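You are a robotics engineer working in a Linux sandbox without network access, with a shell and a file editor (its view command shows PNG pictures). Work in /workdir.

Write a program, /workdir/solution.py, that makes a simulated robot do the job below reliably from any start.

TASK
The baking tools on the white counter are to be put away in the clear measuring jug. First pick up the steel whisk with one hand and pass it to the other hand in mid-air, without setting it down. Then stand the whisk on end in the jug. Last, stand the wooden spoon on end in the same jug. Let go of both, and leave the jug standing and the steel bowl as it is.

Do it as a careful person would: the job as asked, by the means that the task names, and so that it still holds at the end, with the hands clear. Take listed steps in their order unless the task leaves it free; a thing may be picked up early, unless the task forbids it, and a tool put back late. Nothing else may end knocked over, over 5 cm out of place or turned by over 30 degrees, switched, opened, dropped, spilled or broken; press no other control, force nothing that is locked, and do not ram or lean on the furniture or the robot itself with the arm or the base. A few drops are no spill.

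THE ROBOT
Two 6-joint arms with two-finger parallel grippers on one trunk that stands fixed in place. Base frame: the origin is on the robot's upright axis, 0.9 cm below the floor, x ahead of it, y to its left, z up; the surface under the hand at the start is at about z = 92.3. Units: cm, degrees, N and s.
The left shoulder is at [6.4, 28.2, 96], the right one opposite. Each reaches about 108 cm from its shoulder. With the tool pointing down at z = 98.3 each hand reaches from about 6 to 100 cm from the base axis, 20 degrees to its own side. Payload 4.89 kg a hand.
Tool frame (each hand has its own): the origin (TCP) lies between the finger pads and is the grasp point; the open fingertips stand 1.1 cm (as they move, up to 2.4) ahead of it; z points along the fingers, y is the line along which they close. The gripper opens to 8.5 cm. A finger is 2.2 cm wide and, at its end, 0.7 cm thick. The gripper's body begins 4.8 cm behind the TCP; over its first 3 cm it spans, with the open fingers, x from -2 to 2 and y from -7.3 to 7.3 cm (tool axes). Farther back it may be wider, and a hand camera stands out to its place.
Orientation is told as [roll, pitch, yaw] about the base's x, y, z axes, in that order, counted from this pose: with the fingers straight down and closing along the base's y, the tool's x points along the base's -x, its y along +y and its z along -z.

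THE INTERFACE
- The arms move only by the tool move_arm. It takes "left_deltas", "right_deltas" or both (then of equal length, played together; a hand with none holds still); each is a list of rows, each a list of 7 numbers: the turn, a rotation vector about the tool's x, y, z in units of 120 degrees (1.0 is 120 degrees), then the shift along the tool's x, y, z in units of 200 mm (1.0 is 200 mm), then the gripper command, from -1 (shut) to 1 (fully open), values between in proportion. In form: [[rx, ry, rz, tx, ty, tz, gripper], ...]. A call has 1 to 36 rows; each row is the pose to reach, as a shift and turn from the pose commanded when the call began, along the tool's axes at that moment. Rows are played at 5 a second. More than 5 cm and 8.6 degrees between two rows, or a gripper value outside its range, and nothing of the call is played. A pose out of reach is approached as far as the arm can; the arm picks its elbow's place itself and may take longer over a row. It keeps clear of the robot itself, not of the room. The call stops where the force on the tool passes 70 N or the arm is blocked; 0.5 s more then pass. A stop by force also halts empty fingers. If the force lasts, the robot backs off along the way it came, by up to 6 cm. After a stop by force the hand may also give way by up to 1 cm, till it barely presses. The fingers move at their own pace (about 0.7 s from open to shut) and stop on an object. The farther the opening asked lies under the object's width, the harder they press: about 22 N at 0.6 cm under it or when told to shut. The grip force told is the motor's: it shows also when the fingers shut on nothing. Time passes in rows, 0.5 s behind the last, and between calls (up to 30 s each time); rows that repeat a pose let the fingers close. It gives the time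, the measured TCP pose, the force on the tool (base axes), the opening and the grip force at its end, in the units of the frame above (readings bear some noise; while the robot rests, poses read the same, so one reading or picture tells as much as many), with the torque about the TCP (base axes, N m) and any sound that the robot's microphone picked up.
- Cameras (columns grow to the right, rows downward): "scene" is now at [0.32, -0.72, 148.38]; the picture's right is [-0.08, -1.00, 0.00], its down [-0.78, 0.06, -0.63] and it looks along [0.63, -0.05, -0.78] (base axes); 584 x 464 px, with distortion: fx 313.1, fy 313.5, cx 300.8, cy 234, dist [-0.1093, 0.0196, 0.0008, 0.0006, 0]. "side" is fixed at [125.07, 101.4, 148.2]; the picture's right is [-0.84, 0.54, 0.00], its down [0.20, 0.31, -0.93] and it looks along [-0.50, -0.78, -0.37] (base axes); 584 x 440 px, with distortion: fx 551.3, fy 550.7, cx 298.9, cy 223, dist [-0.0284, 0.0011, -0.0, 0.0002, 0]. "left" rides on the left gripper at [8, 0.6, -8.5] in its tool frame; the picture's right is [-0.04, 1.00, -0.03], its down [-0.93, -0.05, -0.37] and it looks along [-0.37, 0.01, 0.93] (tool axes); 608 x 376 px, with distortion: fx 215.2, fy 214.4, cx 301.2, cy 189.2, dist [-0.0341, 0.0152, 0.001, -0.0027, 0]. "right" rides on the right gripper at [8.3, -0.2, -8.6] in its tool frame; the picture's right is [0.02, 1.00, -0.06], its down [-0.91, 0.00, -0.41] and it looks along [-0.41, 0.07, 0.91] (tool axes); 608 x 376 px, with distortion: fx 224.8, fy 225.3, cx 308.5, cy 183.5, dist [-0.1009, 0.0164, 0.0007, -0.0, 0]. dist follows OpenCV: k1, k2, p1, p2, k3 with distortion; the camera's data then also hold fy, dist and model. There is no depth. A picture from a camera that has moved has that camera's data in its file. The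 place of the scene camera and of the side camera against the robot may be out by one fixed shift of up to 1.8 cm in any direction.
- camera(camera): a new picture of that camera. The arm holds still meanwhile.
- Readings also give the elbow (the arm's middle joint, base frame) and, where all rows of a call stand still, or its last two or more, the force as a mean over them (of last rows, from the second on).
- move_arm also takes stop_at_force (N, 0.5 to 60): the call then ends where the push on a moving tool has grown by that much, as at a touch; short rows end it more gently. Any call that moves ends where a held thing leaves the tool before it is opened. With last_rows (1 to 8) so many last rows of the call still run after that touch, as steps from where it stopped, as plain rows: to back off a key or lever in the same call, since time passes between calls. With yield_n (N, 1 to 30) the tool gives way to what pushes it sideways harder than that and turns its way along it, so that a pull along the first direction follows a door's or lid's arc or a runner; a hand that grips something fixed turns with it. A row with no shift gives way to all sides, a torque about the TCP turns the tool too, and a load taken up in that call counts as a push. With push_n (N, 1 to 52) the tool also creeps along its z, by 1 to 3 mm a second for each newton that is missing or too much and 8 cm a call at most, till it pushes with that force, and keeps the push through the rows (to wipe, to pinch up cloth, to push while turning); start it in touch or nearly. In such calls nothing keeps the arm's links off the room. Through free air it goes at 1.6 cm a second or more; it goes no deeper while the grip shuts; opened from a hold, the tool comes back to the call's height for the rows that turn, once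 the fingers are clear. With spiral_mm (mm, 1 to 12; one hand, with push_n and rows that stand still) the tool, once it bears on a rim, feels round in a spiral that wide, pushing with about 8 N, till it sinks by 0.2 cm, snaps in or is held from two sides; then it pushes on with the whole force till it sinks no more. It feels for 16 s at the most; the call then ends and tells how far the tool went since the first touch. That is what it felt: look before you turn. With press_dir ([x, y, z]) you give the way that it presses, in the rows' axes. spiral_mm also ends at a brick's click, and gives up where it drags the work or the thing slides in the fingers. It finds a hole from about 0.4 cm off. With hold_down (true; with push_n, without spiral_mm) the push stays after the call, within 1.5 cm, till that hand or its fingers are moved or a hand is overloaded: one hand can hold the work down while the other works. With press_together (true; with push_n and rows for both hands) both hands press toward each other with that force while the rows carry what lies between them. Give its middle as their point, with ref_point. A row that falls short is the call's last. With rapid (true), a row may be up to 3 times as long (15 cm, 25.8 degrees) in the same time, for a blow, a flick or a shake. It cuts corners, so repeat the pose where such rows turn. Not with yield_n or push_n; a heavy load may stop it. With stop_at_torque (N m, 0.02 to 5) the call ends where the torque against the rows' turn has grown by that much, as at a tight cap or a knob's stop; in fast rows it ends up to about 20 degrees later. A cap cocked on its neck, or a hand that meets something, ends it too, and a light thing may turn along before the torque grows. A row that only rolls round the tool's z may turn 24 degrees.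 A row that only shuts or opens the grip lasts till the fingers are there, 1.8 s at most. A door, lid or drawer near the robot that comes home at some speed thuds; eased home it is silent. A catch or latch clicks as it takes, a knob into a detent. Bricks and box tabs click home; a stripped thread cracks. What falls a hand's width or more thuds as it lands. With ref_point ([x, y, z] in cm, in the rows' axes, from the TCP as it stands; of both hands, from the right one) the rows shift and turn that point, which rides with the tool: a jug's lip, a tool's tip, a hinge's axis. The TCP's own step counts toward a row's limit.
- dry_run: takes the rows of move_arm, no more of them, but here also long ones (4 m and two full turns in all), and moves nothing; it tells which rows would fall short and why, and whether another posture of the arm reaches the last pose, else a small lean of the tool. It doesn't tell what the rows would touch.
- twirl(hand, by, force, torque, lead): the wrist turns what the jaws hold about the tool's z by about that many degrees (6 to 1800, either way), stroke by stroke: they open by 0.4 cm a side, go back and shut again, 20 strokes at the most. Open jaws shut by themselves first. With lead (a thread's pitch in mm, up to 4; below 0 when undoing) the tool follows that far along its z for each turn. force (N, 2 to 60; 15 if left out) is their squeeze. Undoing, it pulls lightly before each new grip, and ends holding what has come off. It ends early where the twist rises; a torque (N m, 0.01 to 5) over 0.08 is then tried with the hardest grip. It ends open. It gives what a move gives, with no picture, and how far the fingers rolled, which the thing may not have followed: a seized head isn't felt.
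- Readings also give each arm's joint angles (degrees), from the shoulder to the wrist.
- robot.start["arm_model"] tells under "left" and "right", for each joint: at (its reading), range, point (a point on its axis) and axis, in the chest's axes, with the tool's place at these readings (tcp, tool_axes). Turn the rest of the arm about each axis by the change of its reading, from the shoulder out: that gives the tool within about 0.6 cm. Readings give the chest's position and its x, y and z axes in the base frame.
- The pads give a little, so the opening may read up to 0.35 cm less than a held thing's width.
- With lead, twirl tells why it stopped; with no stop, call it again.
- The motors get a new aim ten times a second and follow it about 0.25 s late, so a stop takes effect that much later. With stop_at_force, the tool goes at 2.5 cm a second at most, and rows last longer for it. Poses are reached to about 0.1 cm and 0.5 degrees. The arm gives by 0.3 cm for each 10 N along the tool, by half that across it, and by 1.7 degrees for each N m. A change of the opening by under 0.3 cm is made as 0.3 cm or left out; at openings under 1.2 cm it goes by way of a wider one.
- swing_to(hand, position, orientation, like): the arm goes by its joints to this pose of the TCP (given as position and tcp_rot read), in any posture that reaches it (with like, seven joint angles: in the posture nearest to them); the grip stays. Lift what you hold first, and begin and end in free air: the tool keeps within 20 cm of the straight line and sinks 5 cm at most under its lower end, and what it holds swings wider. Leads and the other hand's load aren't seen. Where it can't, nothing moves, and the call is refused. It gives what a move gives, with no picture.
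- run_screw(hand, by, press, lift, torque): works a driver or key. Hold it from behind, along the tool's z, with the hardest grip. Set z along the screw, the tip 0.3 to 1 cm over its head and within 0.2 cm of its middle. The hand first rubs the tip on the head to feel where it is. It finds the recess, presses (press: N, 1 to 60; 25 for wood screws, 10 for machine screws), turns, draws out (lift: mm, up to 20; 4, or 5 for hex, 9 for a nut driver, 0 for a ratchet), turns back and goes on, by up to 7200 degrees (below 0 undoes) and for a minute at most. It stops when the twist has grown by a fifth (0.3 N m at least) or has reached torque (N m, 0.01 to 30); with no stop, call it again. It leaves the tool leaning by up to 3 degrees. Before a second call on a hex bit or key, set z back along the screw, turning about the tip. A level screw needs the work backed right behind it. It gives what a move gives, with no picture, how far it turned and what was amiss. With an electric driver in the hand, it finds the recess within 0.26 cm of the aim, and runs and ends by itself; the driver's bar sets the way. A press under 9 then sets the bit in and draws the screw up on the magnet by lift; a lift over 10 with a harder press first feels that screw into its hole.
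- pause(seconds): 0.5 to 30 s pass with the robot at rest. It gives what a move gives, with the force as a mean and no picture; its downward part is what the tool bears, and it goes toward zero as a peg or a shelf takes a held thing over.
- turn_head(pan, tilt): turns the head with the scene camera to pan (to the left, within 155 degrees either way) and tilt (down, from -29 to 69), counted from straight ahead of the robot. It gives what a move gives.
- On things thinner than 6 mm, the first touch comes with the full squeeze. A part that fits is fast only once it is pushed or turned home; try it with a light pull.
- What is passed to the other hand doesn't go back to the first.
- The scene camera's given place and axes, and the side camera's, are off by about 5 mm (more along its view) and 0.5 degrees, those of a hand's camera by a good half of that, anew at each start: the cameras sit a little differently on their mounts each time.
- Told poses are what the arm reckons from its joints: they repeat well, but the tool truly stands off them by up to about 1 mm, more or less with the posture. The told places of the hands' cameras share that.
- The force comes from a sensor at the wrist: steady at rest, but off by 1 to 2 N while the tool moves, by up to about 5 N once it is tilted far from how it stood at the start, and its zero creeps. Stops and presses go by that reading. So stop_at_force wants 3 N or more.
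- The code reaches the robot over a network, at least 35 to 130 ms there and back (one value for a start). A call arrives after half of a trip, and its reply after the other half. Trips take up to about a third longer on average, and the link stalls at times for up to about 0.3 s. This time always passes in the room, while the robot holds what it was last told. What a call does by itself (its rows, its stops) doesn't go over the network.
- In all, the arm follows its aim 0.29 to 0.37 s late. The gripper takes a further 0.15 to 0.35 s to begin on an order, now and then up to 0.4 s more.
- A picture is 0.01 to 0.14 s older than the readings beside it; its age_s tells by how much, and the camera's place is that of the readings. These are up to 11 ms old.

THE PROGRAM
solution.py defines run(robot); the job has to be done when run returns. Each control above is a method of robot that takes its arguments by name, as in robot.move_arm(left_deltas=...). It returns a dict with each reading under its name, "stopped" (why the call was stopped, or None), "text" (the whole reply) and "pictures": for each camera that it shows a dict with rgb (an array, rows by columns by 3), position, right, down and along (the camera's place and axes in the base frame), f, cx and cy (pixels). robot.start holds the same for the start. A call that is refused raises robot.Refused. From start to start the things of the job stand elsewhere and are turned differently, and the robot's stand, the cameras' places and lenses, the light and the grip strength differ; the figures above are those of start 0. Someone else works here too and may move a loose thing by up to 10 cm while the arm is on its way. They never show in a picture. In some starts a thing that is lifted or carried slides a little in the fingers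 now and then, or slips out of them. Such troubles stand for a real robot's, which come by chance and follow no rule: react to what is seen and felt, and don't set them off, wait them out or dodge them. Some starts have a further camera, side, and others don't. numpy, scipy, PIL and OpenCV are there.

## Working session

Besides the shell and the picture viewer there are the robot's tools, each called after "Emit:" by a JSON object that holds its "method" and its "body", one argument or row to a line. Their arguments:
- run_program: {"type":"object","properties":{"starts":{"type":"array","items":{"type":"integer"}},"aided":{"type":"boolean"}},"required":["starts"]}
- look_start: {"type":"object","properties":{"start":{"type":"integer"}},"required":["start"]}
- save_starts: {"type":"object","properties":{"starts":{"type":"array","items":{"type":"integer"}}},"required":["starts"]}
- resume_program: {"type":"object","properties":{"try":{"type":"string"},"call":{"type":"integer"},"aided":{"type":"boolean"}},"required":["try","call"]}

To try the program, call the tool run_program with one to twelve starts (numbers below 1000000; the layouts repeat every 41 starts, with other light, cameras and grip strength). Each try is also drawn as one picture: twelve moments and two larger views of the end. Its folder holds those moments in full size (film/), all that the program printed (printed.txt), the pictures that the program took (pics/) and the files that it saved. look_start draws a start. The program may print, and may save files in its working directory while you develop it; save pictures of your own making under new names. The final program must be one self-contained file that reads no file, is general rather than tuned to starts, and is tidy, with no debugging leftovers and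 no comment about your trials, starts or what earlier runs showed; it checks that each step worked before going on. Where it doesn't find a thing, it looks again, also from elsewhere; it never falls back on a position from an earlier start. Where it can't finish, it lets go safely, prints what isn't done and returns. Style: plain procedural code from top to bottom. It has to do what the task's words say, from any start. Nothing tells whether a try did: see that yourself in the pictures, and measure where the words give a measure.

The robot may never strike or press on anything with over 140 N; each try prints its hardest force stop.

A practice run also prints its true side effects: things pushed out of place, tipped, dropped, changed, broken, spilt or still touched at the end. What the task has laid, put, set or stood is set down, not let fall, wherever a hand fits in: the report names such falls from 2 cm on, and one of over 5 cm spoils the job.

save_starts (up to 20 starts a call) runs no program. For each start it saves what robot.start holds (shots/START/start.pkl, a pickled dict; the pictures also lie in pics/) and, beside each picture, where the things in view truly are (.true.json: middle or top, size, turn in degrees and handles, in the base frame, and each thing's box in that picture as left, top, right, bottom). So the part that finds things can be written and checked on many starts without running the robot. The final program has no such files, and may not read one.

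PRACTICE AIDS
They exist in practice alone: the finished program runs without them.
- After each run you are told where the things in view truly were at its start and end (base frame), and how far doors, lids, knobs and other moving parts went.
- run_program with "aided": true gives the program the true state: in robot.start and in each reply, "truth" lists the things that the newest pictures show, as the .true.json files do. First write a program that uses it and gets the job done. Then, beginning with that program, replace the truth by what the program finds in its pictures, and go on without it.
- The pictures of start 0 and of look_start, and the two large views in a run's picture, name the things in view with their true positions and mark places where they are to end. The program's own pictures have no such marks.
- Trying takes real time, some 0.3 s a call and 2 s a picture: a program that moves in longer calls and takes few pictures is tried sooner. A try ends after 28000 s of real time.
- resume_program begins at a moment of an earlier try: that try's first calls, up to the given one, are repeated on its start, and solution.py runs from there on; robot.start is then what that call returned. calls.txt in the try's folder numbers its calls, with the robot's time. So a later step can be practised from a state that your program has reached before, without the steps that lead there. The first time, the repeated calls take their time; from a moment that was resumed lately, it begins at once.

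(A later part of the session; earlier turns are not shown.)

```bash
cd /workdir && cat src/a_kin.py src/b_body.py src/c_view.py src/d_map.py
```

```text
"""Puts the whisk (passed from hand to hand) and then the wooden spoon into the measuring jug.

Lengths are in cm and angles in degrees. A pose is a 4 x 4 matrix in the base frame. A utensil's
own frame has its origin at its middle and x toward its head; z is up while it lies flat.
"""
from types import SimpleNamespace

import cv2
import numpy as np
from scipy import ndimage
from scipy.spatial.transform import Rotation

X, Y, UP = np.eye(3)
SIDE = {"left": 1.0, "right": -1.0}
OTHER = {"left": "right", "right": "left"}
OPEN = 8.5

# The left arm; the right one is its mirror image.
ARM_FOOT = np.array([6.0, 42.0, 96.0])
UPPER_ARM, FOREARM, WRIST_LINK, HAND_LENGTH, WRIST_OFFSET = 42.5, 39.2, 10.0, 24.2, 13.4
JOINT_LOW = np.array([-100.0, -50.0, 9.0, -60.0, 18.0, -172.0])
JOINT_HIGH = np.array([100.0, 100.0, 150.0, 240.0, 158.0, 172.0])


# ---------------------------------------------------------------- geometry

def unit(v):
    v = np.asarray(v, float)
    return v / np.maximum(np.linalg.norm(v, axis=-1, keepdims=True), 1e-9)


def dot(a, b):
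    return np.sum(a * b, axis=-1)


def col(a):
    return np.asarray(a, float)[..., None]


def heading(degrees):
    a = np.radians(degrees)
    return np.stack([np.cos(a), np.sin(a), np.zeros_like(a)], -1)


def bearing(v):
    return np.degrees(np.arctan2(v[..., 1], v[..., 0]))


def pose_from(origin, z, x):
    """Poses with this z axis, and with their x axis as near to x as that allows."""
    origin, z, x = np.broadcast_arrays(np.asarray(origin, float), unit(z), np.asarray(x, float))
    x = unit(x - col(dot(x, z)) * z)
    T = np.zeros(origin.shape[:-1] + (4, 4))
    T[..., :3, :] = np.stack([x, np.cross(z, x), z, origin], -1)
    T[..., 3, 3] = 1
    return T


def shift(v):
    return pose_from(v, UP, X)


def turn(axis, degrees):
    v = unit(axis) * col(np.radians(degrees))
    R = Rotation.from_rotvec(v.reshape(-1, 3)).as_matrix().reshape(v.shape + (3,))
    return pose_from(np.zeros(3), R[..., 2], R[..., 0])


def place(T):
    return T[..., :3, 3]


def axis(T, i):
    return T[..., :3, i]


def carry(T, points):
    return points @ np.swapaxes(T[..., :3, :3], -1, -2) + place(T)[..., None, :]


def grid(*ranges):
    return [g.ravel() for g in np.meshgrid(*ranges, indexing="ij")]


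def foot(hand):
    return ARM_FOOT * [1, SIDE[hand], 1]


def joints_for(hand, T):
    """Joint angles (elbow up) for tool poses; NaN where a pose is out of reach."""
    mirror = np.array([1, SIDE[hand], 1])
    x, z = axis(T, 0) * mirror, axis(T, 2) * mirror
    wrist = place(T) * mirror - HAND_LENGTH * z - ARM_FOOT
    with np.errstate(invalid="ignore"):
        swing = bearing(wrist) + np.degrees(np.arcsin(WRIST_OFFSET / np.hypot(wrist[..., 0], wrist[..., 1])))
        out, across = heading(swing), heading(swing + 90)
        pitch = np.arctan2(-dot(z, out), -z[..., 2])
        link = col(np.cos(pitch)) * out - col(np.sin(pitch)) * UP
        end = wrist - WRIST_LINK * link
        a, b = dot(end, out), end[..., 2]
        bend = np.arccos((a * a + b * b - UPPER_ARM ** 2 - FOREARM ** 2) / (2 * UPPER_ARM * FOREARM))
        lean = np.arctan2(a, b) - np.arctan2(FOREARM * np.sin(bend), UPPER_ARM + FOREARM * np.cos(bend))
        roll = np.arctan2(dot(x, np.cross(z, link)), -dot(x, link))
        q = np.degrees(np.stack([-np.radians(swing), lean, bend, lean + bend - pitch,
                                 np.arccos(-dot(z, across)), roll], -1))
    return np.where(((q > JOINT_LOW) & (q < JOINT_HIGH)).all(-1, keepdims=True), q, np.nan)


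def arm_at(hand, q):
    """Tool poses for joint angles, and the corners of the arm from the shoulder to the wrist."""
    out, across = heading(-q[..., 0]), heading(90 - q[..., 0])
    lean, bend, nod, tilt, roll = (col(np.radians(q[..., i])) for i in range(1, 6))
    pitch = lean + bend - nod
    link = np.cos(pitch) * out - np.sin(pitch) * UP
    z = -np.cos(tilt) * across - np.sin(tilt) * (np.sin(pitch) * out + np.cos(pitch) * UP)
    x = np.sin(roll) * np.cross(z, link) - np.cos(roll) * link
    elbow = ARM_FOOT + UPPER_ARM * (np.sin(lean) * out + np.cos(lean) * UP)
    end = elbow + FOREARM * (np.sin(lean + bend) * out + np.cos(lean + bend) * UP)
    inward = -WRIST_OFFSET * across
    wrist = end + inward + WRIST_LINK * link
    corners = np.stack([ARM_FOOT + inward, elbow + inward, elbow, end, end + inward, wrist], -2)
    mirror = np.array([1, SIDE[hand], 1])
    return pose_from((wrist + HAND_LENGTH * z) * mirror, z * mirror, x * mirror), corners * mirror


def hand_balls(opening):
    """Balls (x, y, z, radius) round a gripper and its camera, in the tool frame; the fingertips come first."""
    gap = opening / 2
    ahead = fingertips_ahead(opening)
    balls = [(0, s * (gap + 0.3), ahead - back, 1.1) for back in (1.0, 3.0) for s in (-1, 1)]
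    balls += [(0, s * y, z, r) for s in (-1, 1)
              for y, z, r in ((gap + 1.2, ahead - 5.6, 2.0), (3.4 + 0.45 * gap, -7.0, 2.2), (4.6, -9.5, 2.2))]
    balls += [(0, 0, -8.0, 3.2), (8.6, 0, -9.8, 3.5), (4.8, 0, -12.5, 2.5)]
    balls += [(0, 0, -z, 4.5) for z in (12, 16, 20, 24.5)]
    return np.array(balls, float)


def fingertips_ahead(opening):
    return np.sqrt(5.7 ** 2 - (opening / 2 - 0.6) ** 2) - 3.3


def moved_balls(T, balls):
    points = carry(T, balls[:, :3])
    return np.concatenate([points, np.broadcast_to(balls[:, 3:], points.shape[:-1] + (1,))], -1)


def arm_balls(hand, q, opening):
    """Balls round the hand and the whole arm, in the base frame."""
    T, corners = arm_at(hand, q)
    parts = [moved_balls(T, hand_balls(opening))]
    for link, steps, radius in ((0, np.linspace(0.4, 1, 5), 6.0), (1, [-0.1, 0.4, 0.8], 6.0),
                                (2, np.linspace(0.12, 1, 8), 4.5), (3, [-0.1, 0.35, 0.7], 4.5),
                                (4, [-0.15, 0.25, 0.65], 4.5)):
        a, b = corners[..., link, None, :], corners[..., link + 1, None, :]
        points = a + col(steps) * (b - a)
        parts.append(np.concatenate([points, np.full(points.shape[:-1] + (1,), radius)], -1))
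    return np.concatenate(parts, -2)


def tool_pose(reading, hand):
    R = Rotation.from_euler("xyz", reading[hand + "_tcp_rot"], degrees=True).as_matrix()
    return pose_from(reading[hand + "_position"], -R[:, 2], -R[:, 0])


def joint_angles(reading, hand):
    return np.delete(reading[hand + "_joint angles"], 2)


# ---------------------------------------------------------------- pictures

def blur(image, sigma):
    return cv2.GaussianBlur(image, (0, 0), sigma)


def project(view, points):
    p = (points - view.eye) @ view.matrix.T
    return np.where(p[..., 2:] > 1, p[..., :2] / np.maximum(p[..., 2:], 1), -1e4)


def sample(image, pixels):
    """Image values at pixel positions of any shape; 0 outside the image."""
    flat = pixels.reshape(-1, 2).astype(np.float32)
    padded = np.pad(flat, ((0, -len(flat) % 4096), (0, 0))).reshape(-1, 4096, 2)
    values = cv2.remap(image, padded, None, cv2.INTER_LINEAR).reshape((-1,) + image.shape[2:])
    return values[:len(flat)].reshape(pixels.shape[:-1] + image.shape[2:])


def hide_robot(view, reading):
    """Takes the robot's own hands and arms out of the view's valid pixels."""
    dome = unit(np.column_stack(grid([-1, 0, 1], [-1, 0, 1], [-1, 0, 1])))
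    for hand in SIDE:
        opening = reading[hand + "_grip_width"]
        balls = arm_balls(hand, joint_angles(reading, hand), opening)
        shapes = list(balls[:, None, :3] + 1.15 * balls[:, None, 3:] * dome)
        if hand == view.name:
            gap, tip = opening / 2, fingertips_ahead(opening)
            boxes = [((-2.4, 2.4), (-7.5, 7.5), (-7, -4.5))]
            for s in (-1, 1):
                boxes += [((-1.4, 1.4), (s * (gap - 0.3), s * (gap + 1.1)), (tip - 4.5, tip + 0.3)),
                          ((-2.2, 2.2), (s * (gap - 1.2), s * (gap + 3.4)), (-7, tip - 3.6))]
            shapes = shapes[len(hand_balls(opening)):]
            shapes += [carry(tool_pose(reading, hand), np.column_stack(grid(*box))) for box in boxes]
        for shape in shapes:
            pixels = project(view, shape)
            pixels = pixels[np.abs(pixels).max(1) < 5000]
            if len(pixels) > 2:
                cv2.fillConvexPoly(view.valid, cv2.convexHull(pixels.astype(np.int32)), 0)


def make_view(name, picture, reading):
    """A picture freed of distortion, with its colours counted from the counter's white."""
    border = 30
    rgb = picture["rgb"].astype(np.float32)
    lens = np.array([[picture["f"], 0, picture["cx"]], [0, picture.get("fy", picture["f"]), picture["cy"]], [0, 0, 1]])
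    ideal = lens + np.outer([border, border, 0], UP)
    size = (rgb.shape[1] + 2 * border, rgb.shape[0] + 2 * border)
    u, v = cv2.initUndistortRectifyMap(lens, np.array(picture.get("dist", np.zeros(5)), float), None, ideal, size,
                                       cv2.CV_32FC1)
    valid = (u > 1) & (v > 1) & (u < rgb.shape[1] - 2) & (v < rgb.shape[0] - 2)
    rgb = np.maximum(cv2.remap(rgb, u, v, cv2.INTER_CUBIC, borderMode=cv2.BORDER_REPLICATE), 0) + 12
    view = SimpleNamespace(name=name, eye=np.array(picture["position"], float), valid=valid.astype(np.float32),
                           focus=picture["f"], marks={},
                           matrix=ideal @ np.array([picture["right"], picture["down"], picture["along"]]))
    hide_robot(view, reading)
    light = rgb.mean(-1)
    low, high = np.percentile(light[valid], [80, 97])
    view.colour = np.log(rgb / np.median(rgb[valid & (light >= low) & (light <= high)], axis=0))
    view.grey = view.colour.mean(-1)
    return view


# ---------------------------------------------------------------- the counter and what stands on it

def stereo_points(view, others):
    """Points in space for the textured pixels of a view, by sweeping level planes through its neighbours."""
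    def pattern(v):
        small = cv2.pyrDown(v.grey + 0.5 * (v.colour[..., 2] - v.colour[..., 0]))
        valid = cv2.erode(v.valid[::2, ::2], np.ones((5, 5)))
        detail = small - blur(small, 1.6)
        return detail / np.sqrt(blur(detail * detail, 2.0) + 0.008 ** 2) * valid, valid

    def window(image):
        return cv2.blur(image, (7, 7))

    half = np.diag([0.5, 0.5, 1.0])
    to_ray = np.linalg.inv(half @ view.matrix)
    own, own_valid = pattern(view)
    own_power = window(own * own)
    patterns = [pattern(v) for v in others]
    nearness = np.linspace(1 / 150, 1 / 14, 96)
    scores = []
    for near in nearness:
        first, second = np.zeros_like(own), np.zeros_like(own)
        for v, (image, _) in zip(others, patterns):
            warp = half @ v.matrix @ (np.eye(3) - near * np.outer(view.eye - v.eye, UP)) @ to_ray
            image = cv2.warpPerspective(image, warp, own.shape[::-1], flags=cv2.INTER_LINEAR | cv2.WARP_INVERSE_MAP)
            match = 2 * window(own * image) / (own_power + window(image * image) + 0.02)
            first, second = np.maximum(first, match), np.maximum(second, np.minimum(first, match))
        scores.append((first + second) / 2)
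    scores = np.array(scores)
    best = scores.argmax(0)
    rows, cols = np.nonzero((scores.max(0) > 0.68) & (own_valid > 0) & (np.abs(own) > 0.25)
                            & (best > 0) & (best < len(nearness) - 1))
    best, scores = best[rows, cols], scores[:, rows, cols]
    below, peak, above = (scores[best + k, np.arange(len(best))] for k in (-1, 0, 1))
    rival = np.where(np.abs(col(np.arange(len(nearness))) - best) > 3, scores, -1).max(0, initial=-1)
    level = best + 0.5 * (below - above) / (below - 2 * peak + above - 1e-6)
    rays = np.column_stack([cols, rows, np.ones(len(rows))]) @ to_ray.T
    keep = (peak - rival > 0.08) & (unit(rays)[:, 2] < -0.2)
    drop = 1 / np.interp(level[keep], np.arange(len(nearness)), nearness)
    return view.eye - rays[keep] * col(drop / rays[keep, 2])


def stereo_clouds(views):
    clouds = []
    for view in views:
        others = sorted((v for v in views if v.name == view.name and v is not view),
                        key=lambda v: np.linalg.norm(v.eye - view.eye))
        clouds.append(stereo_points(view, others[:4]))
    return clouds


def counter_level(views, clouds):
    """The height at which most points lie, as the mean over the two hand cameras."""
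    edges = np.arange(80, 104, 0.1)
    levels = []
    for hand in SIDE:
        z = np.concatenate([cloud[:, 2] for view, cloud in zip(views, clouds) if view.name == hand])
        levels.append(edges[ndimage.gaussian_filter1d(np.histogram(z, edges)[0] * 1.0, 3).argmax()] + 0.05)
    return float(np.mean(levels))


MAP_CORNER = np.array([10.0, -100.0])
MAP_SIZE = (130, 220, 64)


def height_map(clouds, level):
    """For each square cm of the counter, how high something stands on it."""
    votes = np.zeros(MAP_SIZE, np.uint8)
    hits = np.zeros(MAP_SIZE, np.uint8)
    for cloud in clouds:
        cells = np.round(cloud - [*MAP_CORNER, level]).astype(int)
        cells = cells[((cells >= [0, 0, 4]) & (cells < MAP_SIZE)).all(1)]
        seen = np.zeros(MAP_SIZE, np.uint8)
        seen[tuple(cells.T)] = 1
        hits += seen
        votes += ndimage.maximum_filter(seen, 3)
    return (((votes >= 3) & (hits >= 2)) * np.arange(MAP_SIZE[2])).max(-1).astype(np.float32)
```

```bash
cd /workdir && cat src/e_find.py
```

```text
# ---------------------------------------------------------------- finding the whisk, the spoon and the jug

def flanks(stations, radii, count):
    """Outline rows along both sides of a round body. A row holds an ellipsoid on the thing's axis (its station
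    and three half-axes), the angle round it (0 toward the head, 90 to the side) and the body's taper."""
    s = np.linspace(stations[0], stations[-1], count)
    r = np.interp(s, stations, radii)
    return [(a, 0.01, b, b, side, taper) for a, b, taper in zip(s, r, np.gradient(r, s)) for side in (-90, 90)]


def rounding(station, half_axes, angles):
    return [(station, *half_axes, angle, 0) for angle in angles]


def beads(stations, radii, count):
    """Balls (x, y, z, radius) along a round body."""
    return [(s, 0, 0, np.interp(s, stations, radii)) for s in np.linspace(stations[0], stations[-1], count)]


WHISK = SimpleNamespace(
    name="whisk", thick=2.0, lying_height=1.96, lying_slope=3.9, least_score=0.3,
    shaft=(-11.2, -3.4), balance=-3.4, end_grips={1: -11.2}, foot_back=1.2,
    balls=np.array(beads([-13.3, 2, 5, 7.5, 9.4, 11.8], [1.0, 1.0, 1.75, 2.4, 2.7, 2.65], 14)),
    outline=np.array(flanks([-12.6, -2.2], [1.0, 0.92], 9) + rounding(-13.1, (0.3, 1, 1), range(135, 226, 15))
                     + flanks([-0.8, 2, 5, 7.5, 9.4], [0.6, 1.0, 1.75, 2.4, 2.7], 9)
                     + rounding(10.3, (4.1, 2.7, 2.7), range(-90, 91, 18))))
SPOON = SimpleNamespace(
    name="spoon", thick=1.25, lying_height=0.7, lying_slope=0.8, least_score=0.35,
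    shaft=(-13.0, 4.0), balance=1.0, end_grips={1: -12.6, -1: 11.0}, foot_back=0.0,
    balls=np.array(beads([-14.3, 14.25], [0.68, 0.7], 17)
                   + [(s, side * y, 0, 0.75) for s, y in ((8.6, 1.3), (10.7, 1.65), (12.8, 1.3)) for side in (-1, 1)]),
    outline=np.array(flanks([-14.2, 5.5], [0.68, 0.55], 14) + rounding(-14.5, (0.45, 0.68, 0.68), range(150, 211, 12))
                     + rounding(10.7, (4.25, 2.4, 0.7), range(-133, 134, 19))))
JUG = SimpleNamespace(
    name="jug", height=14.5, floor=0.4, floor_radius=4.6, rim_radius=5.8, least_score=0.4,
    balls=np.array([(4.5, 0, 0, 8.0)] + [(10.3, *6 * heading(a)[:2], 4.5) for a in range(0, 360, 45)]),
    outline=np.array(flanks([0.7, 13.5], [5.1, 6.0], 10) + rounding(0.1, (0.01, 4.9, 4.9), range(114, 247, 12))))
THINGS = (WHISK, SPOON, JUG)


def outline(thing, T, eye):
    """A thing's outline seen from eye: points on its axis, the outline's points, and its outward directions."""
    R = T[..., :3, :3]
    centres, half_axes, angle = thing.outline[:, :1] * X, thing.outline[:, 1:4], np.radians(thing.outline[:, 4:5])
    toward = unit((eye - place(T))[..., None, :] @ R - centres)
    side = unit(np.cross(toward, X))
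    ahead = np.cross(side, toward)
    outward = unit(np.cos(angle) * ahead * col(np.linalg.norm(half_axes * side, axis=-1))
                   + np.sin(angle) * side * col(np.linalg.norm(half_axes * ahead, axis=-1)))
    back = np.clip(thing.outline[:, 5:] / np.maximum(ahead[..., :1], 0.01), -1, 1)
    outward = np.sqrt(1 - back ** 2) * outward - back * ahead
    edge = centres + half_axes * unit(half_axes * outward)
    return carry(T, centres), carry(T, edge), outward @ np.swapaxes(R, -1, -2)


def ramp(value, low, high):
    return np.clip((value - low) / (high - low), 0, 1)


def woodness(colour):
    warm = colour[..., 0] - colour[..., 2]
    green = colour[..., 1] - (colour[..., 0] + colour[..., 2]) / 2 - 0.07 * warm
    return ramp(warm, 0.08, 0.45) * ramp(np.abs(green), 0.2, 0.1) * ramp(colour[..., 0], -1.1, -0.5)


def whiteness(colour):
    return ramp(colour.mean(-1), -0.75, -0.45) * ramp(np.ptp(colour, axis=-1), 0.3, 0.18)


def streaks(grey, sigma):
    """Strength (0 to 1) and doubled direction of the lines and edges at each pixel."""
    grey = blur(grey, 0.7)
    gx, gy = cv2.Scharr(grey, -1, 1, 0) / 32, cv2.Scharr(grey, -1, 0, 1) / 32
    tensor = blur(np.stack([gx * gx + gy * gy, gx * gx - gy * gy, 2 * gx * gy], -1), 1.0)
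    return blur(tensor / (tensor[..., :1] + 0.022 ** 2), sigma)


def steeliness(view):
    """How much each pixel looks like a part of something thin and grey on white ground."""
    ground = cv2.morphologyEx(blur(view.grey, 0.7), cv2.MORPH_CLOSE, cv2.getStructuringElement(cv2.MORPH_ELLIPSE, (17, 17)))
    lines = streaks(view.grey - ground, 0.5)[..., 0]
    return lines * ramp(ground, -0.7, -0.4) * ramp(np.ptp(blur(view.colour, 1.5), axis=-1), 0.25, 0.12)


def marks(view, thing, near):
    """The image in which a thing's outline is looked for, smoothed to suit its distance."""
    sigma = round(max(0.6, 0.14 * view.focus / np.linalg.norm(near - view.eye)) * 2) / 2
    if (thing.name, sigma) not in view.marks:
        if thing is WHISK:
            image = streaks(view.grey, sigma) * col(1 - 0.8 * woodness(blur(view.colour, 1.5)))
        elif thing is SPOON:
            image = blur(woodness(blur(view.colour, 0.6)), sigma)
        else:
            image = blur(np.stack([view.grey, whiteness(view.colour)], -1), sigma + 0.3)
        view.marks[thing.name, sigma] = image.astype(np.float32)
    return view.marks[thing.name, sigma]


def evidence(view, thing, T):
    """For each outline point of each pose: how well the view bears it out, and whether the view shows it."""
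    image = marks(view, thing, place(T).reshape(-1, 3).mean(0))
    centre, edge, outward = outline(thing, T, view.eye)
    at = project(view, edge)
    step = (project(view, edge + 0.1 * outward) - at) * 10
    size = np.linalg.norm(step, axis=-1, keepdims=True)
    step = step * np.maximum(1, 3.2 / np.maximum(size, 0.1))
    if thing is WHISK:
        along = unit(project(view, edge + 0.1 * np.cross(outward, unit(edge - view.eye))) - at)
        facing = np.stack([np.full(along.shape[:-1], 0.15), along[..., 1] ** 2 - along[..., 0] ** 2,
                           -2 * along[..., 0] * along[..., 1]], -1)
        inner = sample(image, 0.35 * at + 0.65 * project(view, centre))
        value = dot(0.75 * sample(image, at - 0.08 * step) + 0.25 * inner, facing)
        beyond = sample(image, at + np.where(thing.outline[:, 4:5] > 90, 1.8, 1.0) * step)
        at_end = np.cos(np.radians(thing.outline[:, 4])) ** 2
        value = value - 0.7 * np.maximum(dot(beyond, facing), 0) - 0.9 * at_end * beyond[..., 0]
    elif thing is SPOON:
        value = sample(image, at - 0.4 * step) - sample(image, at + 0.45 * step)
    else:
        deep, inside, outside = (sample(image, at + k * step) for k in (-1.8, -0.4, 0.4))
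        value = np.tanh((outside[..., 0] - inside[..., 0] + 0.4 * np.minimum(deep - inside, 0.05)[..., 0]) / 0.13)
        value = value * deep[..., 1] * outside[..., 1]
    return value, sample(view.valid, at)


def match(views, thing, T):
    total, shown = 0, 0
    for view in views:
        value, seen = evidence(view, thing, T)
        total, shown = total + np.mean(value * seen, -1), shown + np.mean(seen, -1)
    return total / np.maximum(shown, 0.6 * len(views))


def best_views(views, thing, T, count):
    """The views that show most of the thing, and show it largest."""
    shown = [sample(v.valid, project(v, outline(thing, T, v.eye)[1])).mean() for v in views]
    order = np.argsort([-s ** 2 * v.focus / np.linalg.norm(v.eye - place(T)) for s, v in zip(shown, views)])
    return [views[i] for i in order[:count] if shown[i] > 0.45]


def climb(random, score, start, spread, rounds=9, tries=120):
    """Seeks the values near start that score highest, by ever narrower random tries."""
    best, spread, top = np.array(start, float), np.array(spread, float), 0.0
    for _ in range(rounds):
        values = best + spread * random.normal(size=(tries, len(best))) * col(np.arange(tries) > 0)
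        scores = score(values)
        best, top, spread = values[scores.argmax()], scores.max(), spread * 0.7
    return best, top


def resting(thing, values, level):
    """Poses of a thing on the counter, from x, y and (for a utensil) its heading."""
    spot = values[..., :1] * X + values[..., 1:2] * Y + level * UP
    if thing is JUG:
        return pose_from(spot, X, UP)
    return pose_from(spot + thing.lying_height * UP, UP, heading(values[..., 2])) @ turn(Y, -thing.lying_slope)


def fit(views, thing, pose_of, start, spread):
    """The values near start whose pose fits the views best, and its score. Each hand's camera sits a little off
    in its own way, so the two may disagree by a small shift."""
    T = pose_of(np.array(start, float))
    groups = {hand: best_views([v for v in views if v.name == hand], thing, T, 3) for hand in SIDE}
    groups = {hand: own for hand, own in groups.items() if own}
    if not groups:
        return np.array(start, float), 0.0

    def score(values):
        poses, apart, change = pose_of(values[:, 3:]), values[:, :3], (values[:, 3:] - start) / spread
        found = [match(own, thing, shift(SIDE[hand] * apart) @ poses) for hand, own in groups.items()]
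        return np.mean(found, 0) - 0.12 * dot(apart, apart) - 0.006 * np.abs(change).sum(-1)

    values, top = climb(np.random.default_rng(0), score, [0, 0, 0, *start], [0.25, 0.25, 0.25, *spread])
    return values[3:], float(top)


def fit_resting(views, thing, start, level):
    return fit(views, thing, lambda values: resting(thing, values, level), start, [0.8, 0.8, 2.5][:len(start)])


def plan_view(level, pixel):
    x, y = np.meshgrid(*(np.arange(0, size, pixel) for size in MAP_SIZE[:2]), indexing="ij")
    return np.stack([x + MAP_CORNER[0], y + MAP_CORNER[1], np.full(x.shape, level)], -1)


def seen_from_above(views, images, points):
    total, shown = 0, 0
    for view, image in zip(views, images):
        pixels = project(view, points)
        seen = sample(view.valid, pixels)
        total, shown = total + sample(image, pixels) * seen, shown + seen
    return total / np.maximum(shown, 1)


def peaks(scores, apart, count):
    rows, cols = np.nonzero((scores == ndimage.maximum_filter(scores, apart)) & (scores > 0))
    return [(rows[i], cols[i]) for i in np.argsort(-scores[rows, cols])[:count]]


def utensil_guesses(views, thing, level, allowed):
    """Likely places and headings of a lying utensil: its shape slid over a plan of the counter."""
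    points = plan_view(level + thing.lying_height, 0.5)
    if thing is SPOON:
        images = [woodness(v.colour) for v in views]
    else:
        images = [steeliness(v) for v in views]
    plan = seen_from_above(views, images, points)
    headings, scores = np.arange(0, 360, 5.0), []
    for angle in headings:
        centre, edge, outward = outline(thing, turn(UP, angle), 1000 * UP)
        shape = np.zeros((75, 75), np.float32)
        for spots, weight in ((centre, 0.5), (edge - 0.3 * outward, 0.5), (edge + 1.6 * outward, -1)):
            np.add.at(shape, tuple(np.round(spots[:, :2] * 2 + 37).astype(int).T), weight)
        scores.append(cv2.filter2D(plan, -1, blur(shape, 0.7)))
    scores = np.array(scores)
    best = scores.max(0) * np.kron(allowed, np.ones((2, 2)))
    return [(*points[i, j, :2], headings[scores[:, i, j].argmax()]) for i, j in peaks(best, 9, 6)]


def jug_guesses(views, level, allowed):
    points = plan_view(level, 1.0)
    total, shown = np.zeros(allowed.shape), np.zeros(allowed.shape)
    for view in views:
        value, seen = evidence(view, JUG, resting(JUG, points[allowed], level))
        scores = np.zeros(allowed.shape)
        scores[allowed] = np.mean(value * seen, -1)
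        total += ndimage.maximum_filter(scores, 2)
        shown[allowed] += np.mean(seen, -1)
    return [points[i, j, :2] - 0.5 for i, j in peaks(total / np.maximum(shown, 0.6 * len(views)), 5, 5)]


def find(views, thing, level, allowed):
    """The pose in which the thing rests on the allowed squares of the counter, and how well that is borne out."""
    guesses = jug_guesses(views, level, allowed) if thing is JUG else utensil_guesses(views, thing, level, allowed)
    fits = [fit_resting(views, thing, guess, level) for guess in guesses]
    return max(((resting(thing, values, level), score - 0.01 * rank) for rank, (values, score) in enumerate(fits)),
               key=lambda found: found[1], default=(None, 0))


def counter_top(views, level):
    """The squares of the map that belong to the white counter, as far as the arms could matter."""
    points = plan_view(level, 1.0)
    near = np.minimum(*(np.linalg.norm(points - foot(hand), axis=-1) for hand in SIDE)) < 130
    white = seen_from_above(views, [ramp(v.grey, -0.4, -0.2) for v in views], points) > 0.78
    white = ndimage.binary_opening(white & near, iterations=3)
    labels, _ = ndimage.label(ndimage.binary_dilation(white, iterations=3))
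    largest = np.bincount(labels[labels > 0], minlength=2).argmax()
    top = np.zeros(white.shape, np.uint8)
    return cv2.fillConvexPoly(top, cv2.convexHull(np.argwhere(((labels == largest) & white).T).astype(np.int32)), 1) > 0
```

```bash
cd /workdir && cat src/f_room.py src/g_look.py
```

```text
# ---------------------------------------------------------------- room to move

TRUNK = np.array([(0, 0, z, 8.0) for z in range(90, 160, 8)] + [(*foot(hand), 8.0) for hand in SIDE])
RULED_OUT = 100.0


def gaps_between(balls, others):
    """For each ball, the gap to the nearest of the others."""
    a, b = balls[..., :3], others[..., :3]
    squares = col(dot(a, a)) + dot(b, b)[..., None, :] - 2 * a @ np.swapaxes(b, -1, -2)
    return (np.sqrt(np.maximum(squares, 0)) - others[..., None, :, 3]).min(-1) - balls[..., 3]


def on_map(job, field, points):
    cells = np.moveaxis(points - [*MAP_CORNER, job.level], -1, 0)[:field.ndim]
    return ndimage.map_coordinates(field, cells, order=1, mode="nearest")


def at_jug(job, thing):
    """Tells whether a thing was last known in the jug or over it."""
    if thing.name not in job.poses or "jug" not in job.poses:
        return False
    offsets = carry(job.poses[thing.name], thing.balls[:, :3]) - place(job.poses["jug"])
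    return np.hypot(offsets[:, 0], offsets[:, 1]).min() < JUG.rim_radius


def surroundings(job, hand, but=()):
    """Balls round the trunk, the other arm and the things of the job, save for those named."""
    other, balls = OTHER[hand], [TRUNK]
    if other not in but:
        balls.append(arm_balls(other, joint_angles(job.reading, other), job.reading[other + "_grip_width"]))
        if job.holder == other and job.utensil.name not in but:
            balls.append(moved_balls(held_pose(job), job.utensil.balls))
    for thing in THINGS:
        if thing.name in job.poses and thing.name not in but and (thing.name not in job.lost or at_jug(job, thing)):
            balls.append(moved_balls(job.poses[thing.name], thing.balls))
    return np.concatenate(balls)


def gaps_around(job, balls, others, low=0):
    """Each ball's gap to everything else; the first few (low) may come near the counter."""
    above = balls[..., 2] - job.level + 20 * (np.arange(balls.shape[-2]) < low)
    free = np.minimum(on_map(job, job.room, balls[..., :3]) - 0.7, above)
    return np.minimum(free - balls[..., 3], gaps_between(balls, others))


def crowding(gaps, scale=1.5):
    return np.exp(-gaps / scale).sum(-1) + RULED_OUT * (gaps.min(-1) < 0)


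def exposure(job, load):
    """The cost of holding a utensil where a fall would do harm: high up, near the edge, or over other things."""
    below = load[..., :3] * [1, 1, 0] + (job.level + 3) * UP
    return (4 * ramp(on_map(job, job.inland, below), 18, -5).mean(-1) + ramp(on_map(job, job.room, below), 8, 0).mean(-1)
            + (load[..., 2].mean(-1) - job.level) / 15)


def joint_strain(job, hand, q, opening, others, load=None, low=0):
    """The cost of arm postures: for being near to anything, to the arm itself or to the end of its reach."""
    balls = arm_balls(hand, q, opening)
    count = len(hand_balls(opening))
    if load is not None:
        balls, count = np.concatenate([load, balls], -2), count + load.shape[-2]
    own = gaps_between(balls[..., :count, :], balls[..., count:-8, :])
    margin = np.minimum(q - JOINT_LOW, JOINT_HIGH - q)
    return crowding(gaps_around(job, balls, others, low)) + crowding(own, 0.8) + np.exp(-margin / 7).sum(-1)


def strain(job, hand, T, opening, others, load=None, low=0):
    """The cost of tool poses, with a little for the way there."""
    q = joints_for(hand, T)
    good = ~np.isnan(q[:, 0])
    cost = np.full(len(T), 1e6)
    if good.any():
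        cost[good] = joint_strain(job, hand, q[good], opening, others, None if load is None else load[good], low)
        cost[good] += np.linalg.norm(q[good] - joint_angles(job.reading, hand), axis=-1) / 400
    return cost


def search(job, cost, bounds, tries=2000):
    """The values within bounds that cost least, and that cost: random tries, then ever closer ones."""
    low, high = np.array(bounds, float).T
    values = job.random.uniform(low, high, (tries, len(low)))
    costs = cost(values)
    for spread in 0.15 * 0.72 ** np.arange(8):
        best = np.argsort(costs)[:12]
        fresh = np.repeat(values[best], 16, 0)
        fresh = np.clip(fresh + spread * (high - low) * job.random.normal(size=fresh.shape), low, high)
        values, costs = np.concatenate([values[best], fresh]), np.concatenate([costs[best], cost(fresh)])
    return values[costs.argmin()], costs.min()


# ---------------------------------------------------------------- moving

def require(condition, trouble):
    if not condition:
        raise RuntimeError(trouble)


def has_grip(job, hand):
    return job.opening[hand] == 0 and job.reading[hand + "_grip_width"] > 0.45


def held_pose(job):
    return tool_pose(job.reading, job.holder) @ job.hold


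def take_hold(job, hand, T):
    """Notes that a hand holds the utensil, which was at T before the pads drew it between them."""
    hold = np.linalg.inv(tool_pose(job.reading, hand)) @ T
    along = unit(axis(hold, 0) * [1, 0, 1])
    job.holder, job.hold = hand, pose_from(place(hold) * [1, 0, 1], np.cross(along, axis(hold, 1)), along)
    job.poses.pop(job.utensil.name, None)


def leave_hold(job):
    """Notes that the utensil is held no more, and so has to be looked for."""
    job.poses[job.utensil.name], job.holder = held_pose(job), None
    job.lost.add(job.utensil.name)


def play(job, hand, poses, **options):
    """Takes a hand through poses, one a row. Tells whether it was stopped on the way."""
    for part in np.array_split(poses, (len(poses) + 23) // 24):
        rows = np.linalg.inv(tool_pose(job.reading, hand)) @ part
        turns = Rotation.from_matrix(rows[:, :3, :3]).as_rotvec(degrees=True)
        rows = np.column_stack([turns / 120, place(rows) / 20, np.full(len(rows), 2 * job.opening[hand] / OPEN - 1)])
        job.reading = job.robot.move_arm(**{hand + "_deltas": rows.tolist()}, **options)
        if job.holder and not has_grip(job, job.holder):
            leave_hold(job)
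            raise RuntimeError("the %s slipped out of the fingers" % job.utensil.name)
        if job.reading["stopped"]:
            require(options, "the arm was stopped: %s" % job.reading["stopped"])
            return True
    return False


def set_grip(job, hand, opening):
    job.opening[hand] = opening
    play(job, hand, np.array([tool_pose(job.reading, hand)] * 5))


def paced(path_at, step):
    """Poses along a path (given from 0 to 1), at most step apart, with a gentle start and end."""
    fine = np.linspace(0, 1, 60)
    moves = np.linalg.inv(path_at(fine[:-1])) @ path_at(fine[1:])
    turns = np.degrees(Rotation.from_matrix(moves[:, :3, :3]).magnitude())
    way = np.append(0, np.cumsum(np.maximum(np.linalg.norm(place(moves), axis=-1), turns / 1.75) + 1e-6))
    strides = np.array([0.4] + [1.0] * int(way[-1] / step + 0.3) + [0.4, 0.0])
    return path_at(np.interp(way[-1] * np.cumsum(strides) / strides.sum(), way, fine))


def glide(job, hand, goal, step=2.0, **options):
    """Moves a hand straight to a pose. Tells whether a touch ended the move."""
    start = tool_pose(job.reading, hand)
    twist = Rotation.from_matrix(start[:3, :3].T @ goal[:3, :3]).as_rotvec(degrees=True)

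    def path_at(t):
        return shift(col(t) * (place(goal) - place(start))) @ start @ turn(twist, t * np.linalg.norm(twist))

    return play(job, hand, paced(path_at, step), **options)


def travel(job, hand, goal):
    """Moves a hand to a pose, on a way that is bent clear of everything."""
    start, end = joint_angles(job.reading, hand), joints_for(hand, goal)
    require(not np.isnan(end).any(), "a pose is out of reach")
    others = surroundings(job, hand)
    opening = max(job.opening[hand], job.reading[hand + "_grip_width"])

    def joints_at(bends, t):
        t = col(t)
        early, late = bends[..., None, :6], bends[..., None, 6:]
        return start + t * (end - start) + 4 * t * (1 - t) * ((1 - t) * early + t * late)

    def strains(q):
        if job.holder != hand:
            return joint_strain(job, hand, q, opening, others)
        load = moved_balls(arm_at(hand, q)[0] @ job.hold, job.utensil.balls)
        return joint_strain(job, hand, q, opening, others, load) + 0.4 * exposure(job, load)

    def cost(bends):
        return strains(joints_at(bends, times)).mean(-1) + np.linalg.norm(bends, axis=-1) / 150

    times = np.linspace(0, 1, int(np.clip(np.abs((end - start) * [2, 2, 1.5, 1, 1, 0.6]).max() / 3.5, 5, 32)))
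    bends, direct = np.zeros(12), strains(joints_at(np.zeros(12), times))
    if direct.max() > direct[[0, -1]].max() + 0.15:
        lifts = np.array([[0, -a, -b * a, -a - b * a, 0, 0] * 2 for a in (0, 6, 12, 20, 30) for b in (-1, 0)], float)
        bends, _ = climb(job.random, lambda b: -cost(b), lifts[cost(lifts).argmin()], [7, 7, 9, 14, 14, 14] * 2, 8, 30)
    ruled_out = strains(joints_at(bends, np.linspace(0, 1, 80))) > RULED_OUT
    require(ndimage.label(~ruled_out)[1] == 1, "there is no free way for the arm")
    play(job, hand, paced(lambda t: arm_at(hand, joints_at(bends, t))[0], 3.2 if job.holder == hand else 4.0))


# ---------------------------------------------------------------- looking

def line_of_sight(reading, hand):
    """A hand camera's place in the tool frame, aimed at the middle of what the fingers leave free."""
    picture, to_tool = reading["pictures"][hand], np.linalg.inv(tool_pose(reading, hand))
    along = to_tool[:3, :3] @ picture["along"]
    top = np.arctan2(-along[0], along[2]) - np.arctan2(picture["cy"], picture["f"])
    middle = (top + np.radians(34)) / 2
    return pose_from((to_tool @ [*picture["position"], 1])[:3], [-np.sin(middle), 0, np.cos(middle)], X)


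def look(job, hand):
    return make_view(hand, job.robot.camera(camera=hand)["pictures"][hand], job.reading)


def look_from(job, hand, target, distance, directions):
    """Brings a free hand's camera to see a target, from near the best of some directions, and looks."""
    others = surroundings(job, hand)
    screens = surroundings(job, hand, but=[thing.name for thing in THINGS])

    def poses(values):
        away = heading(values[:, 0]) * col(np.cos(np.radians(values[:, 1]))) + col(np.sin(np.radians(values[:, 1]))) * UP
        eye = pose_from(target + values[:, 2:3] * away, -away, foot(hand) - target - 60 * UP) @ turn(UP, values[:, 3])
        return eye, eye @ np.linalg.inv(job.sight[hand])

    def cost(values):
        eye, T = poses(values)
        ray = target + col(np.linspace(0.25, 0.85, 8)) * (place(eye) - target)[:, None]
        hidden = ramp(gaps_around(job, np.pad(ray, ((0, 0), (0, 0), (0, 1))), screens, 8), 4, -1).max(-1)
        askew = 1 + (axis(eye, 2) @ unit(directions).T).min(-1)
        return (strain(job, hand, T, OPEN, others) + 1.5 * hidden + 4 * askew + ((values[:, 2] - distance) / 18) ** 2
                + (values[:, 3] / 150) ** 2)

    values, least = search(job, cost, [(-200, 200), (10, 89), (distance - 5, distance + 45), (-90, 90)], 1200)
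    if least < RULED_OUT:
        job.opening[hand] = OPEN
        travel(job, hand, poses(values[None])[1][0])
    return look(job, hand)


def lookout(job, hand, step):
    """A pose high over the counter; the steps from 0 to 7 look ever farther out."""
    eye, target = carry(turn(UP, job.ahead), np.array([[36 + 4.6 * step, SIDE[hand] * 19 + 3 * (-1) ** step, 42],
                                                       [45 + 7.5 * step, SIDE[hand] * 12 - 3, -4]]) + ARM_FOOT[2] * UP)
    eyes = eye + col(sorted(range(-50, 51), key=abs)) * unit((foot(hand) - eye) * [1, 1, 0])
    poses = pose_from(eyes, target - eyes, -heading(job.ahead)) @ np.linalg.inv(job.sight[hand])
    bend = joints_for(hand, poses)[:, 2]
    return poses[np.argmax((bend > 25) & (np.linalg.norm((eyes - foot(hand))[:, :2], axis=-1) > 27))]


def chart(job, views):
    """Finds the counter's height and extent, the things of the job, and what else stands there."""
    clouds = stereo_clouds(views)
    job.level = counter_level(views, clouds)
    job.top = counter_top(views, job.level)
    job.inland = ndimage.distance_transform_edt(job.top) - ndimage.distance_transform_edt(~job.top)
    heights, squares = height_map(clouds, job.level), plan_view(job.level, 1.0)
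    tops = np.concatenate([squares + col(heights) * UP, col(0 * heights)], -1)
    near = job.top & (np.minimum(*(np.linalg.norm(squares - foot(hand), axis=-1) for hand in SIDE)) < 116)
    for thing in THINGS:
        if thing.name not in job.done:
            T, score = find(views[6::3] + views[-2:-1] if thing is JUG else views, thing, job.level, near)
            if score > thing.least_score:
                job.poses[thing.name] = T
                job.lost.discard(thing.name)
        if thing.name not in job.lost:
            gaps = gaps_between(tops, moved_balls(job.poses[thing.name], thing.balls))
            heights[gaps < (1.5 if thing is JUG else np.where(heights < 7, 4, 2))] = 0
    patches, _ = ndimage.label(heights, np.ones((3, 3)))
    heights[(patches == 0) | (np.bincount(patches.ravel())[patches] < 7)] = -1
    job.room = ndimage.distance_transform_edt(np.arange(MAP_SIZE[2]) > col(heights))


def survey(job):
    views = []
    for step in range(8):
        for hand in SIDE:
            travel(job, hand, lookout(job, hand, step))
            views.append(look(job, hand))
    chart(job, views)


def confirm(job, thing, views):
    """Tells whether the views show a resting thing about where it was last seen, and corrects its pose."""
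    T = job.poses[thing.name]
    starts = [place(T)[:2]] if thing is JUG else [(*(place(T) + s * axis(T, 0))[:2], bearing(axis(T, 0)))
                                                  for s in (0, -4, 4, -8, 8)]
    (values, score), *rivals = [fit_resting(views, thing, start, job.level) for start in starts]
    bar = max([thing.least_score] + [s - 0.02 for v, s in rivals if np.linalg.norm(v[:2] - values[:2]) > 2.5])
    if score > bar and np.linalg.norm(values[:2] - place(T)[:2]) < 2.5:
        job.poses[thing.name] = resting(thing, values, job.level)
    else:
        job.lost.add(thing.name)
    return thing.name not in job.lost


def seek(job, thing):
    """Looks for a lost thing from several sides round its last place, and then all over the counter."""
    if thing.name in job.poses:
        spot = place(job.poses[thing.name]) * [1, 1, 0] + job.level * UP
        hand = min((hand for hand in SIDE if hand != job.holder), key=lambda hand: np.linalg.norm(foot(hand) - spot))
        near = job.top & (np.linalg.norm(plan_view(job.level, 1.0) - spot, axis=-1) < (16 if thing is JUG else 35))
        views = []
        for aside in (-35, 35, 0):
            views.append(look_from(job, hand, spot + 3 * UP, 48, [heading(bearing(foot(hand) - spot) + aside) + 1.5 * UP]))
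            T, score = find(views, thing, job.level, near) if len(views) > 1 else (None, 0)
            if score > thing.least_score + 0.08:
                job.poses[thing.name] = T
                job.lost.discard(thing.name)
                return
    if job.holder is None:
        survey(job)
    require(thing.name not in job.lost, "the %s is not to be seen" % thing.name)


def fit_anywhere(job, views, thing, pose_of, bounds, spread, tries):
    start, _ = search(job, lambda values: -match(views, thing, pose_of(values)), bounds, tries)
    return fit(views, thing, pose_of, start, spread)


def check_hold(job, views):
    """Corrects the held utensil's pose for any sliding between the pads."""
    thing, tool = job.utensil, tool_pose(job.reading, job.holder)
    along = axis(job.hold, 0)

    def pose_of(values):
        slid = turn(Y, values[..., 2]) @ shift(values[..., :1] * along + values[..., 1:2] * np.cross(along, Y))
        return tool @ slid @ job.hold @ turn(X, values[..., 3] * (thing is SPOON))

    spread = [0.6, 0.4, 3, 6]
    values, score = fit(views, thing, pose_of, np.zeros(4), spread)
    far, far_score = fit_anywhere(job, views, thing, pose_of, [(-5, 5), (-1.5, 1.5), (-35, 35), (-20, 20)], spread, 2000)
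    if far_score > score + 0.07:
        values, score = far, far_score
    if score > thing.least_score:
        job.hold = np.linalg.inv(tool) @ pose_of(values)


def seen_in_jug(job, thing, views):
    """Tells whether the views show the utensil standing in the jug, and notes how it stands."""
    best = thing.least_score
    for end in thing.end_grips:
        def pose_of(values):
            return pose_in_jug(job, thing, end, values)

        room = JUG.floor_radius + 0.8 - lowest_ball(thing, end)[3]
        bounds = [(-200, 200), (-room, room), (-room, room), (-100, 100), (2.5, 5.8)]
        values, score = fit_anywhere(job, views, thing, pose_of, bounds, [4, 0.4, 0.4, 15, 0.3], 5000)
        if score > best:
            best, job.poses[thing.name] = score, pose_of(values)
    return best > thing.least_score
```

```bash
cd /workdir && cat src/h_plan.py
```

```text
# ---------------------------------------------------------------- choosing grips and poses

def raised(hand, T, height):
    """A pose higher up; far out it also comes nearer, to stay in reach."""
    back = (foot(hand) - place(T)) * [1, 1, 0]
    return shift(height * (UP + 0.5 * col(ramp(np.linalg.norm(back, axis=-1), 78, 90)) * unit(back))) @ T


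def fingertip_height(T, opening):
    """The height of the lowest corner of the fingertips."""
    return place(T)[..., 2] - np.abs(T[..., 2, :3]) @ [1.1, opening / 2 + 0.7, fingertips_ahead(opening)]


def with_fingertips_at(T, opening, height):
    return T @ shift(col((height - fingertip_height(T, opening)) / T[..., 2, 2]) * UP)


def picking_pose(job, thing, values):
    """Tool poses that grip a lying utensil, from: where along it, the tilt along it, the tilt across it,
    and whether the camera is toward its head (over 0) or not."""
    T = job.poses[thing.name]
    along = unit(axis(T, 0) * [1, 1, 0])
    tilts = np.tan(np.radians(values[..., 1:3]))
    z = tilts[..., :1] * along + tilts[..., 1:] * np.cross(UP, along) - UP
    tool = pose_from(place(T) + values[..., :1] * axis(T, 0), z, np.where(values[..., 3:] > 0, along, -along))
    return with_fingertips_at(tool, thing.thick, job.level + 0.1)


def picking_bounds(thing):
    return [thing.shaft, (-45, 45), (-20, 20), (-1, 1)]


def picking_cost(job, hand, thing, values):
    T, opening = picking_pose(job, thing, values), thing.thick + 3
    others = surroundings(job, hand, but=(OTHER[hand], thing.name))
    awkward = (values[:, 1] / 45) ** 2 + (values[:, 2] / (8 * thing.thick)) ** 2 + 0.8 * (values[:, 3] <= 0)
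    return awkward + strain(job, hand, T, opening, others, low=4) + strain(job, hand, raised(hand, T, 12), opening, others)


def taking_pose(thing, end, slant, side):
    """The pose, in a utensil's frame, of a tool that holds it by one end. With end 1 the head points away
    from the hand, with -1 the handle."""
    z = end * heading(np.where(side > 0, slant, -slant))
    return pose_from(thing.end_grips[end] * X, z, end * X)


def lowest_ball(thing, end):
    return thing.balls[np.argmax(end * thing.balls[:, 0])]


def pose_in_jug(job, thing, end, values):
    """Poses of a utensil that stands in the jug, from: the bearing it leans to, how far its foot stands back
    and aside, its spin, and how far from the middle it passes the rim."""
    centre, lean, aside = place(job.poses["jug"]), heading(values[..., 0]), heading(values[..., 0] + 90)
    lowest = lowest_ball(thing, end)
    base = centre - values[..., 1:2] * lean + values[..., 2:3] * aside + (JUG.floor + lowest[3]) * UP
    down = base - (centre + values[..., 4:5] * lean + JUG.height * UP)
    return pose_from(base, np.cross(down, aside), end * down) @ turn(X, values[..., 3]) @ shift(-lowest[:3])


def way_out(job, T, end, slant):
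    """The shift that takes a standing utensil clear of the rim: straight up, or with slant 1 along itself."""
    out = unit((1 - slant) * UP - slant * end * axis(T, 0))
    return out / out[..., 2:] * (JUG.height + 2.5)


def wall_gaps(job, balls):
    """The gaps between the jug's wall and balls in or over it."""
    offset = balls[..., :3] - place(job.poses["jug"])
    inside = np.interp(offset[..., 2], [0, JUG.height], [JUG.floor_radius, JUG.rim_radius])
    inside = inside - np.hypot(offset[..., 0], offset[..., 1])
    above = offset[..., 2] - JUG.height
    return np.where(above > 0, np.hypot(inside, above), inside) - balls[..., 3]


STANDING_BOUNDS = [(-200, 200), (-1, 4), (-3.5, 3.5), (-200, 200), (3.6, 4.0), (0, 1)]


def standing_cost(job, hand, thing, end, holds, values):
    """The cost of ways to stand a utensil in the jug; values as for pose_in_jug, and the slant of the way in."""
    T = pose_in_jug(job, thing, end, values)
    out, tool = way_out(job, T, end, values[:, 5:]), T @ np.linalg.inv(holds)
    others = surroundings(job, hand, but=(OTHER[hand], thing.name, "jug"))
    load = moved_balls(shift(out) @ T, thing.balls)
    cost = strain(job, hand, shift(out) @ tool, thing.thick, TRUNK, load)
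    good = cost < RULED_OUT
    T, out, tool = T[good], out[good], tool[good]
    passing = moved_balls(shift(col(np.linspace(0, 1, 11)) * out[:, None]) @ T[:, None], thing.balls)
    wall, beside = wall_gaps(job, passing), gaps_between(passing, others)
    leading = end * thing.balls[:, 0] > 9
    for weight, gaps in ((2, wall), (4, wall[:, 7:, leading]), (0.5, beside), (0.8, beside[..., leading])):
        cost[good] += weight * np.exp(-gaps.min((1, 2)) / 0.6)
    cost[good] += strain(job, hand, tool, thing.thick + 3, others) + 0.5 * np.abs(values[good, 1] - thing.foot_back)
    return cost


def plan_directly(job, hand, thing, end):
    """The best way for one hand to pick a utensil up and stand it in the jug."""
    def cost(values):
        costs = picking_cost(job, hand, thing, values[:, :4])
        good = values[costs < RULED_OUT]
        holds = np.linalg.inv(picking_pose(job, thing, good[:, :4])) @ job.poses[thing.name]
        costs[costs < RULED_OUT] += standing_cost(job, hand, thing, end, holds, good[:, 4:])
        return costs

    last = thing.shaft[end < 0]
    bounds = [sorted([last, last + 3 * end]), sorted([0, 45 * end])] + picking_bounds(thing)[2:]
    values, least = search(job, cost, bounds + STANDING_BOUNDS, 6000)
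    return SimpleNamespace(cost=least, hand=hand, picking=values[:4], end=end, slant=None)


def plan_passing(job, hand, thing, end):
    """The best way for one hand to pick a utensil up and for the other to take it and stand it in the jug."""
    def standing(values):
        holds = np.linalg.inv(taking_pose(thing, end, values[:, 0], 1))
        return standing_cost(job, OTHER[hand], thing, end, holds, values[:, 1:]) + ((values[:, 0] - 42) / 40) ** 2

    def picking(values):
        giver = np.linalg.inv(job.poses[thing.name]) @ picking_pose(job, thing, values)
        taker = moved_balls(taking_pose(thing, end, slant, 1), hand_balls(thing.thick + 4))
        apart = gaps_between(moved_balls(giver, hand_balls(thing.thick + 2)), taker)
        return (picking_cost(job, hand, thing, values) + crowding(apart - 1, 1.0)
                + ((values[:, 0] - thing.balance) / 9) ** 2)

    (slant, *_), first = search(job, standing, [(30, 65)] + STANDING_BOUNDS, 5000)
    values, second = search(job, picking, picking_bounds(thing))
    return SimpleNamespace(cost=first + second, hand=hand, picking=values, end=end, slant=slant)


def plan_for(job, thing):
    """The whisk has to be passed; once that is done, it stays with the hand that took it, if that can reach it."""
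    hands = SIDE if thing is SPOON else [job.taker] if job.taker else []
    plans = [plan_directly(job, hand, thing, end) for hand in hands for end in thing.end_grips]
    if thing is SPOON or all(plan.cost >= RULED_OUT for plan in plans):
        plans += [plan_passing(job, hand, thing, end) for hand in SIDE for end in thing.end_grips]
    return min(plans, key=lambda plan: plan.cost)


def plan_meeting(job, plan):
    """Where the hands meet: the giver's pose, and the taker's in the utensil's frame. It is low over the counter,
    where a utensil that slips out comes to no harm."""
    thing, giver, taker = job.utensil, job.holder, OTHER[job.holder]
    others = surroundings(job, giver, but=(taker,))

    def poses(values):
        T = turn(UP, job.ahead) @ shift(values[:, :3] + job.level * UP) @ turn(UP, values[:, 3] + 90 - 90 * plan.end)
        T = T @ turn(Y, plan.end * values[:, 4]) @ turn(X, values[:, 5])
        return T, T @ np.linalg.inv(job.hold), taking_pose(thing, plan.end, plan.slant, values[:, 6])

    def cost(values):
        T, giving, taking = poses(values)
        ready = T @ taking @ shift(-9 * UP)
        q = [joints_for(hand, pose) for hand, pose in ((giver, giving), (taker, T @ taking), (taker, ready),
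                                                       (giver, giving @ shift(-9 * UP)))]
        good = ~np.isnan(sum(q)[:, 0])
        T, load = T[good], moved_balls(T[good], thing.balls)
        costs = np.full(len(values), 1e6)
        costs[good] = (strain(job, giver, giving[good], thing.thick + 2, others, load)
                       + strain(job, taker, T @ taking[good], thing.thick + 4, others)
                       + strain(job, taker, ready[good], thing.thick + 4, others)
                       + crowding(gaps_between(arm_balls(giver, q[0][good], thing.thick + 2),
                                               arm_balls(taker, q[1][good], thing.thick + 4)))
                       + exposure(job, load))
        return costs

    bounds = [(40, 90), (-40, 40), (7, 50), (-150, 150), (-10, 70), (-80, 80), (-1, 1)]
    values, least = search(job, cost, bounds, 5000)
    require(least < RULED_OUT, "there is no room for the hands to meet")
    return [T[0] for T in poses(values[None])[1:]]
```

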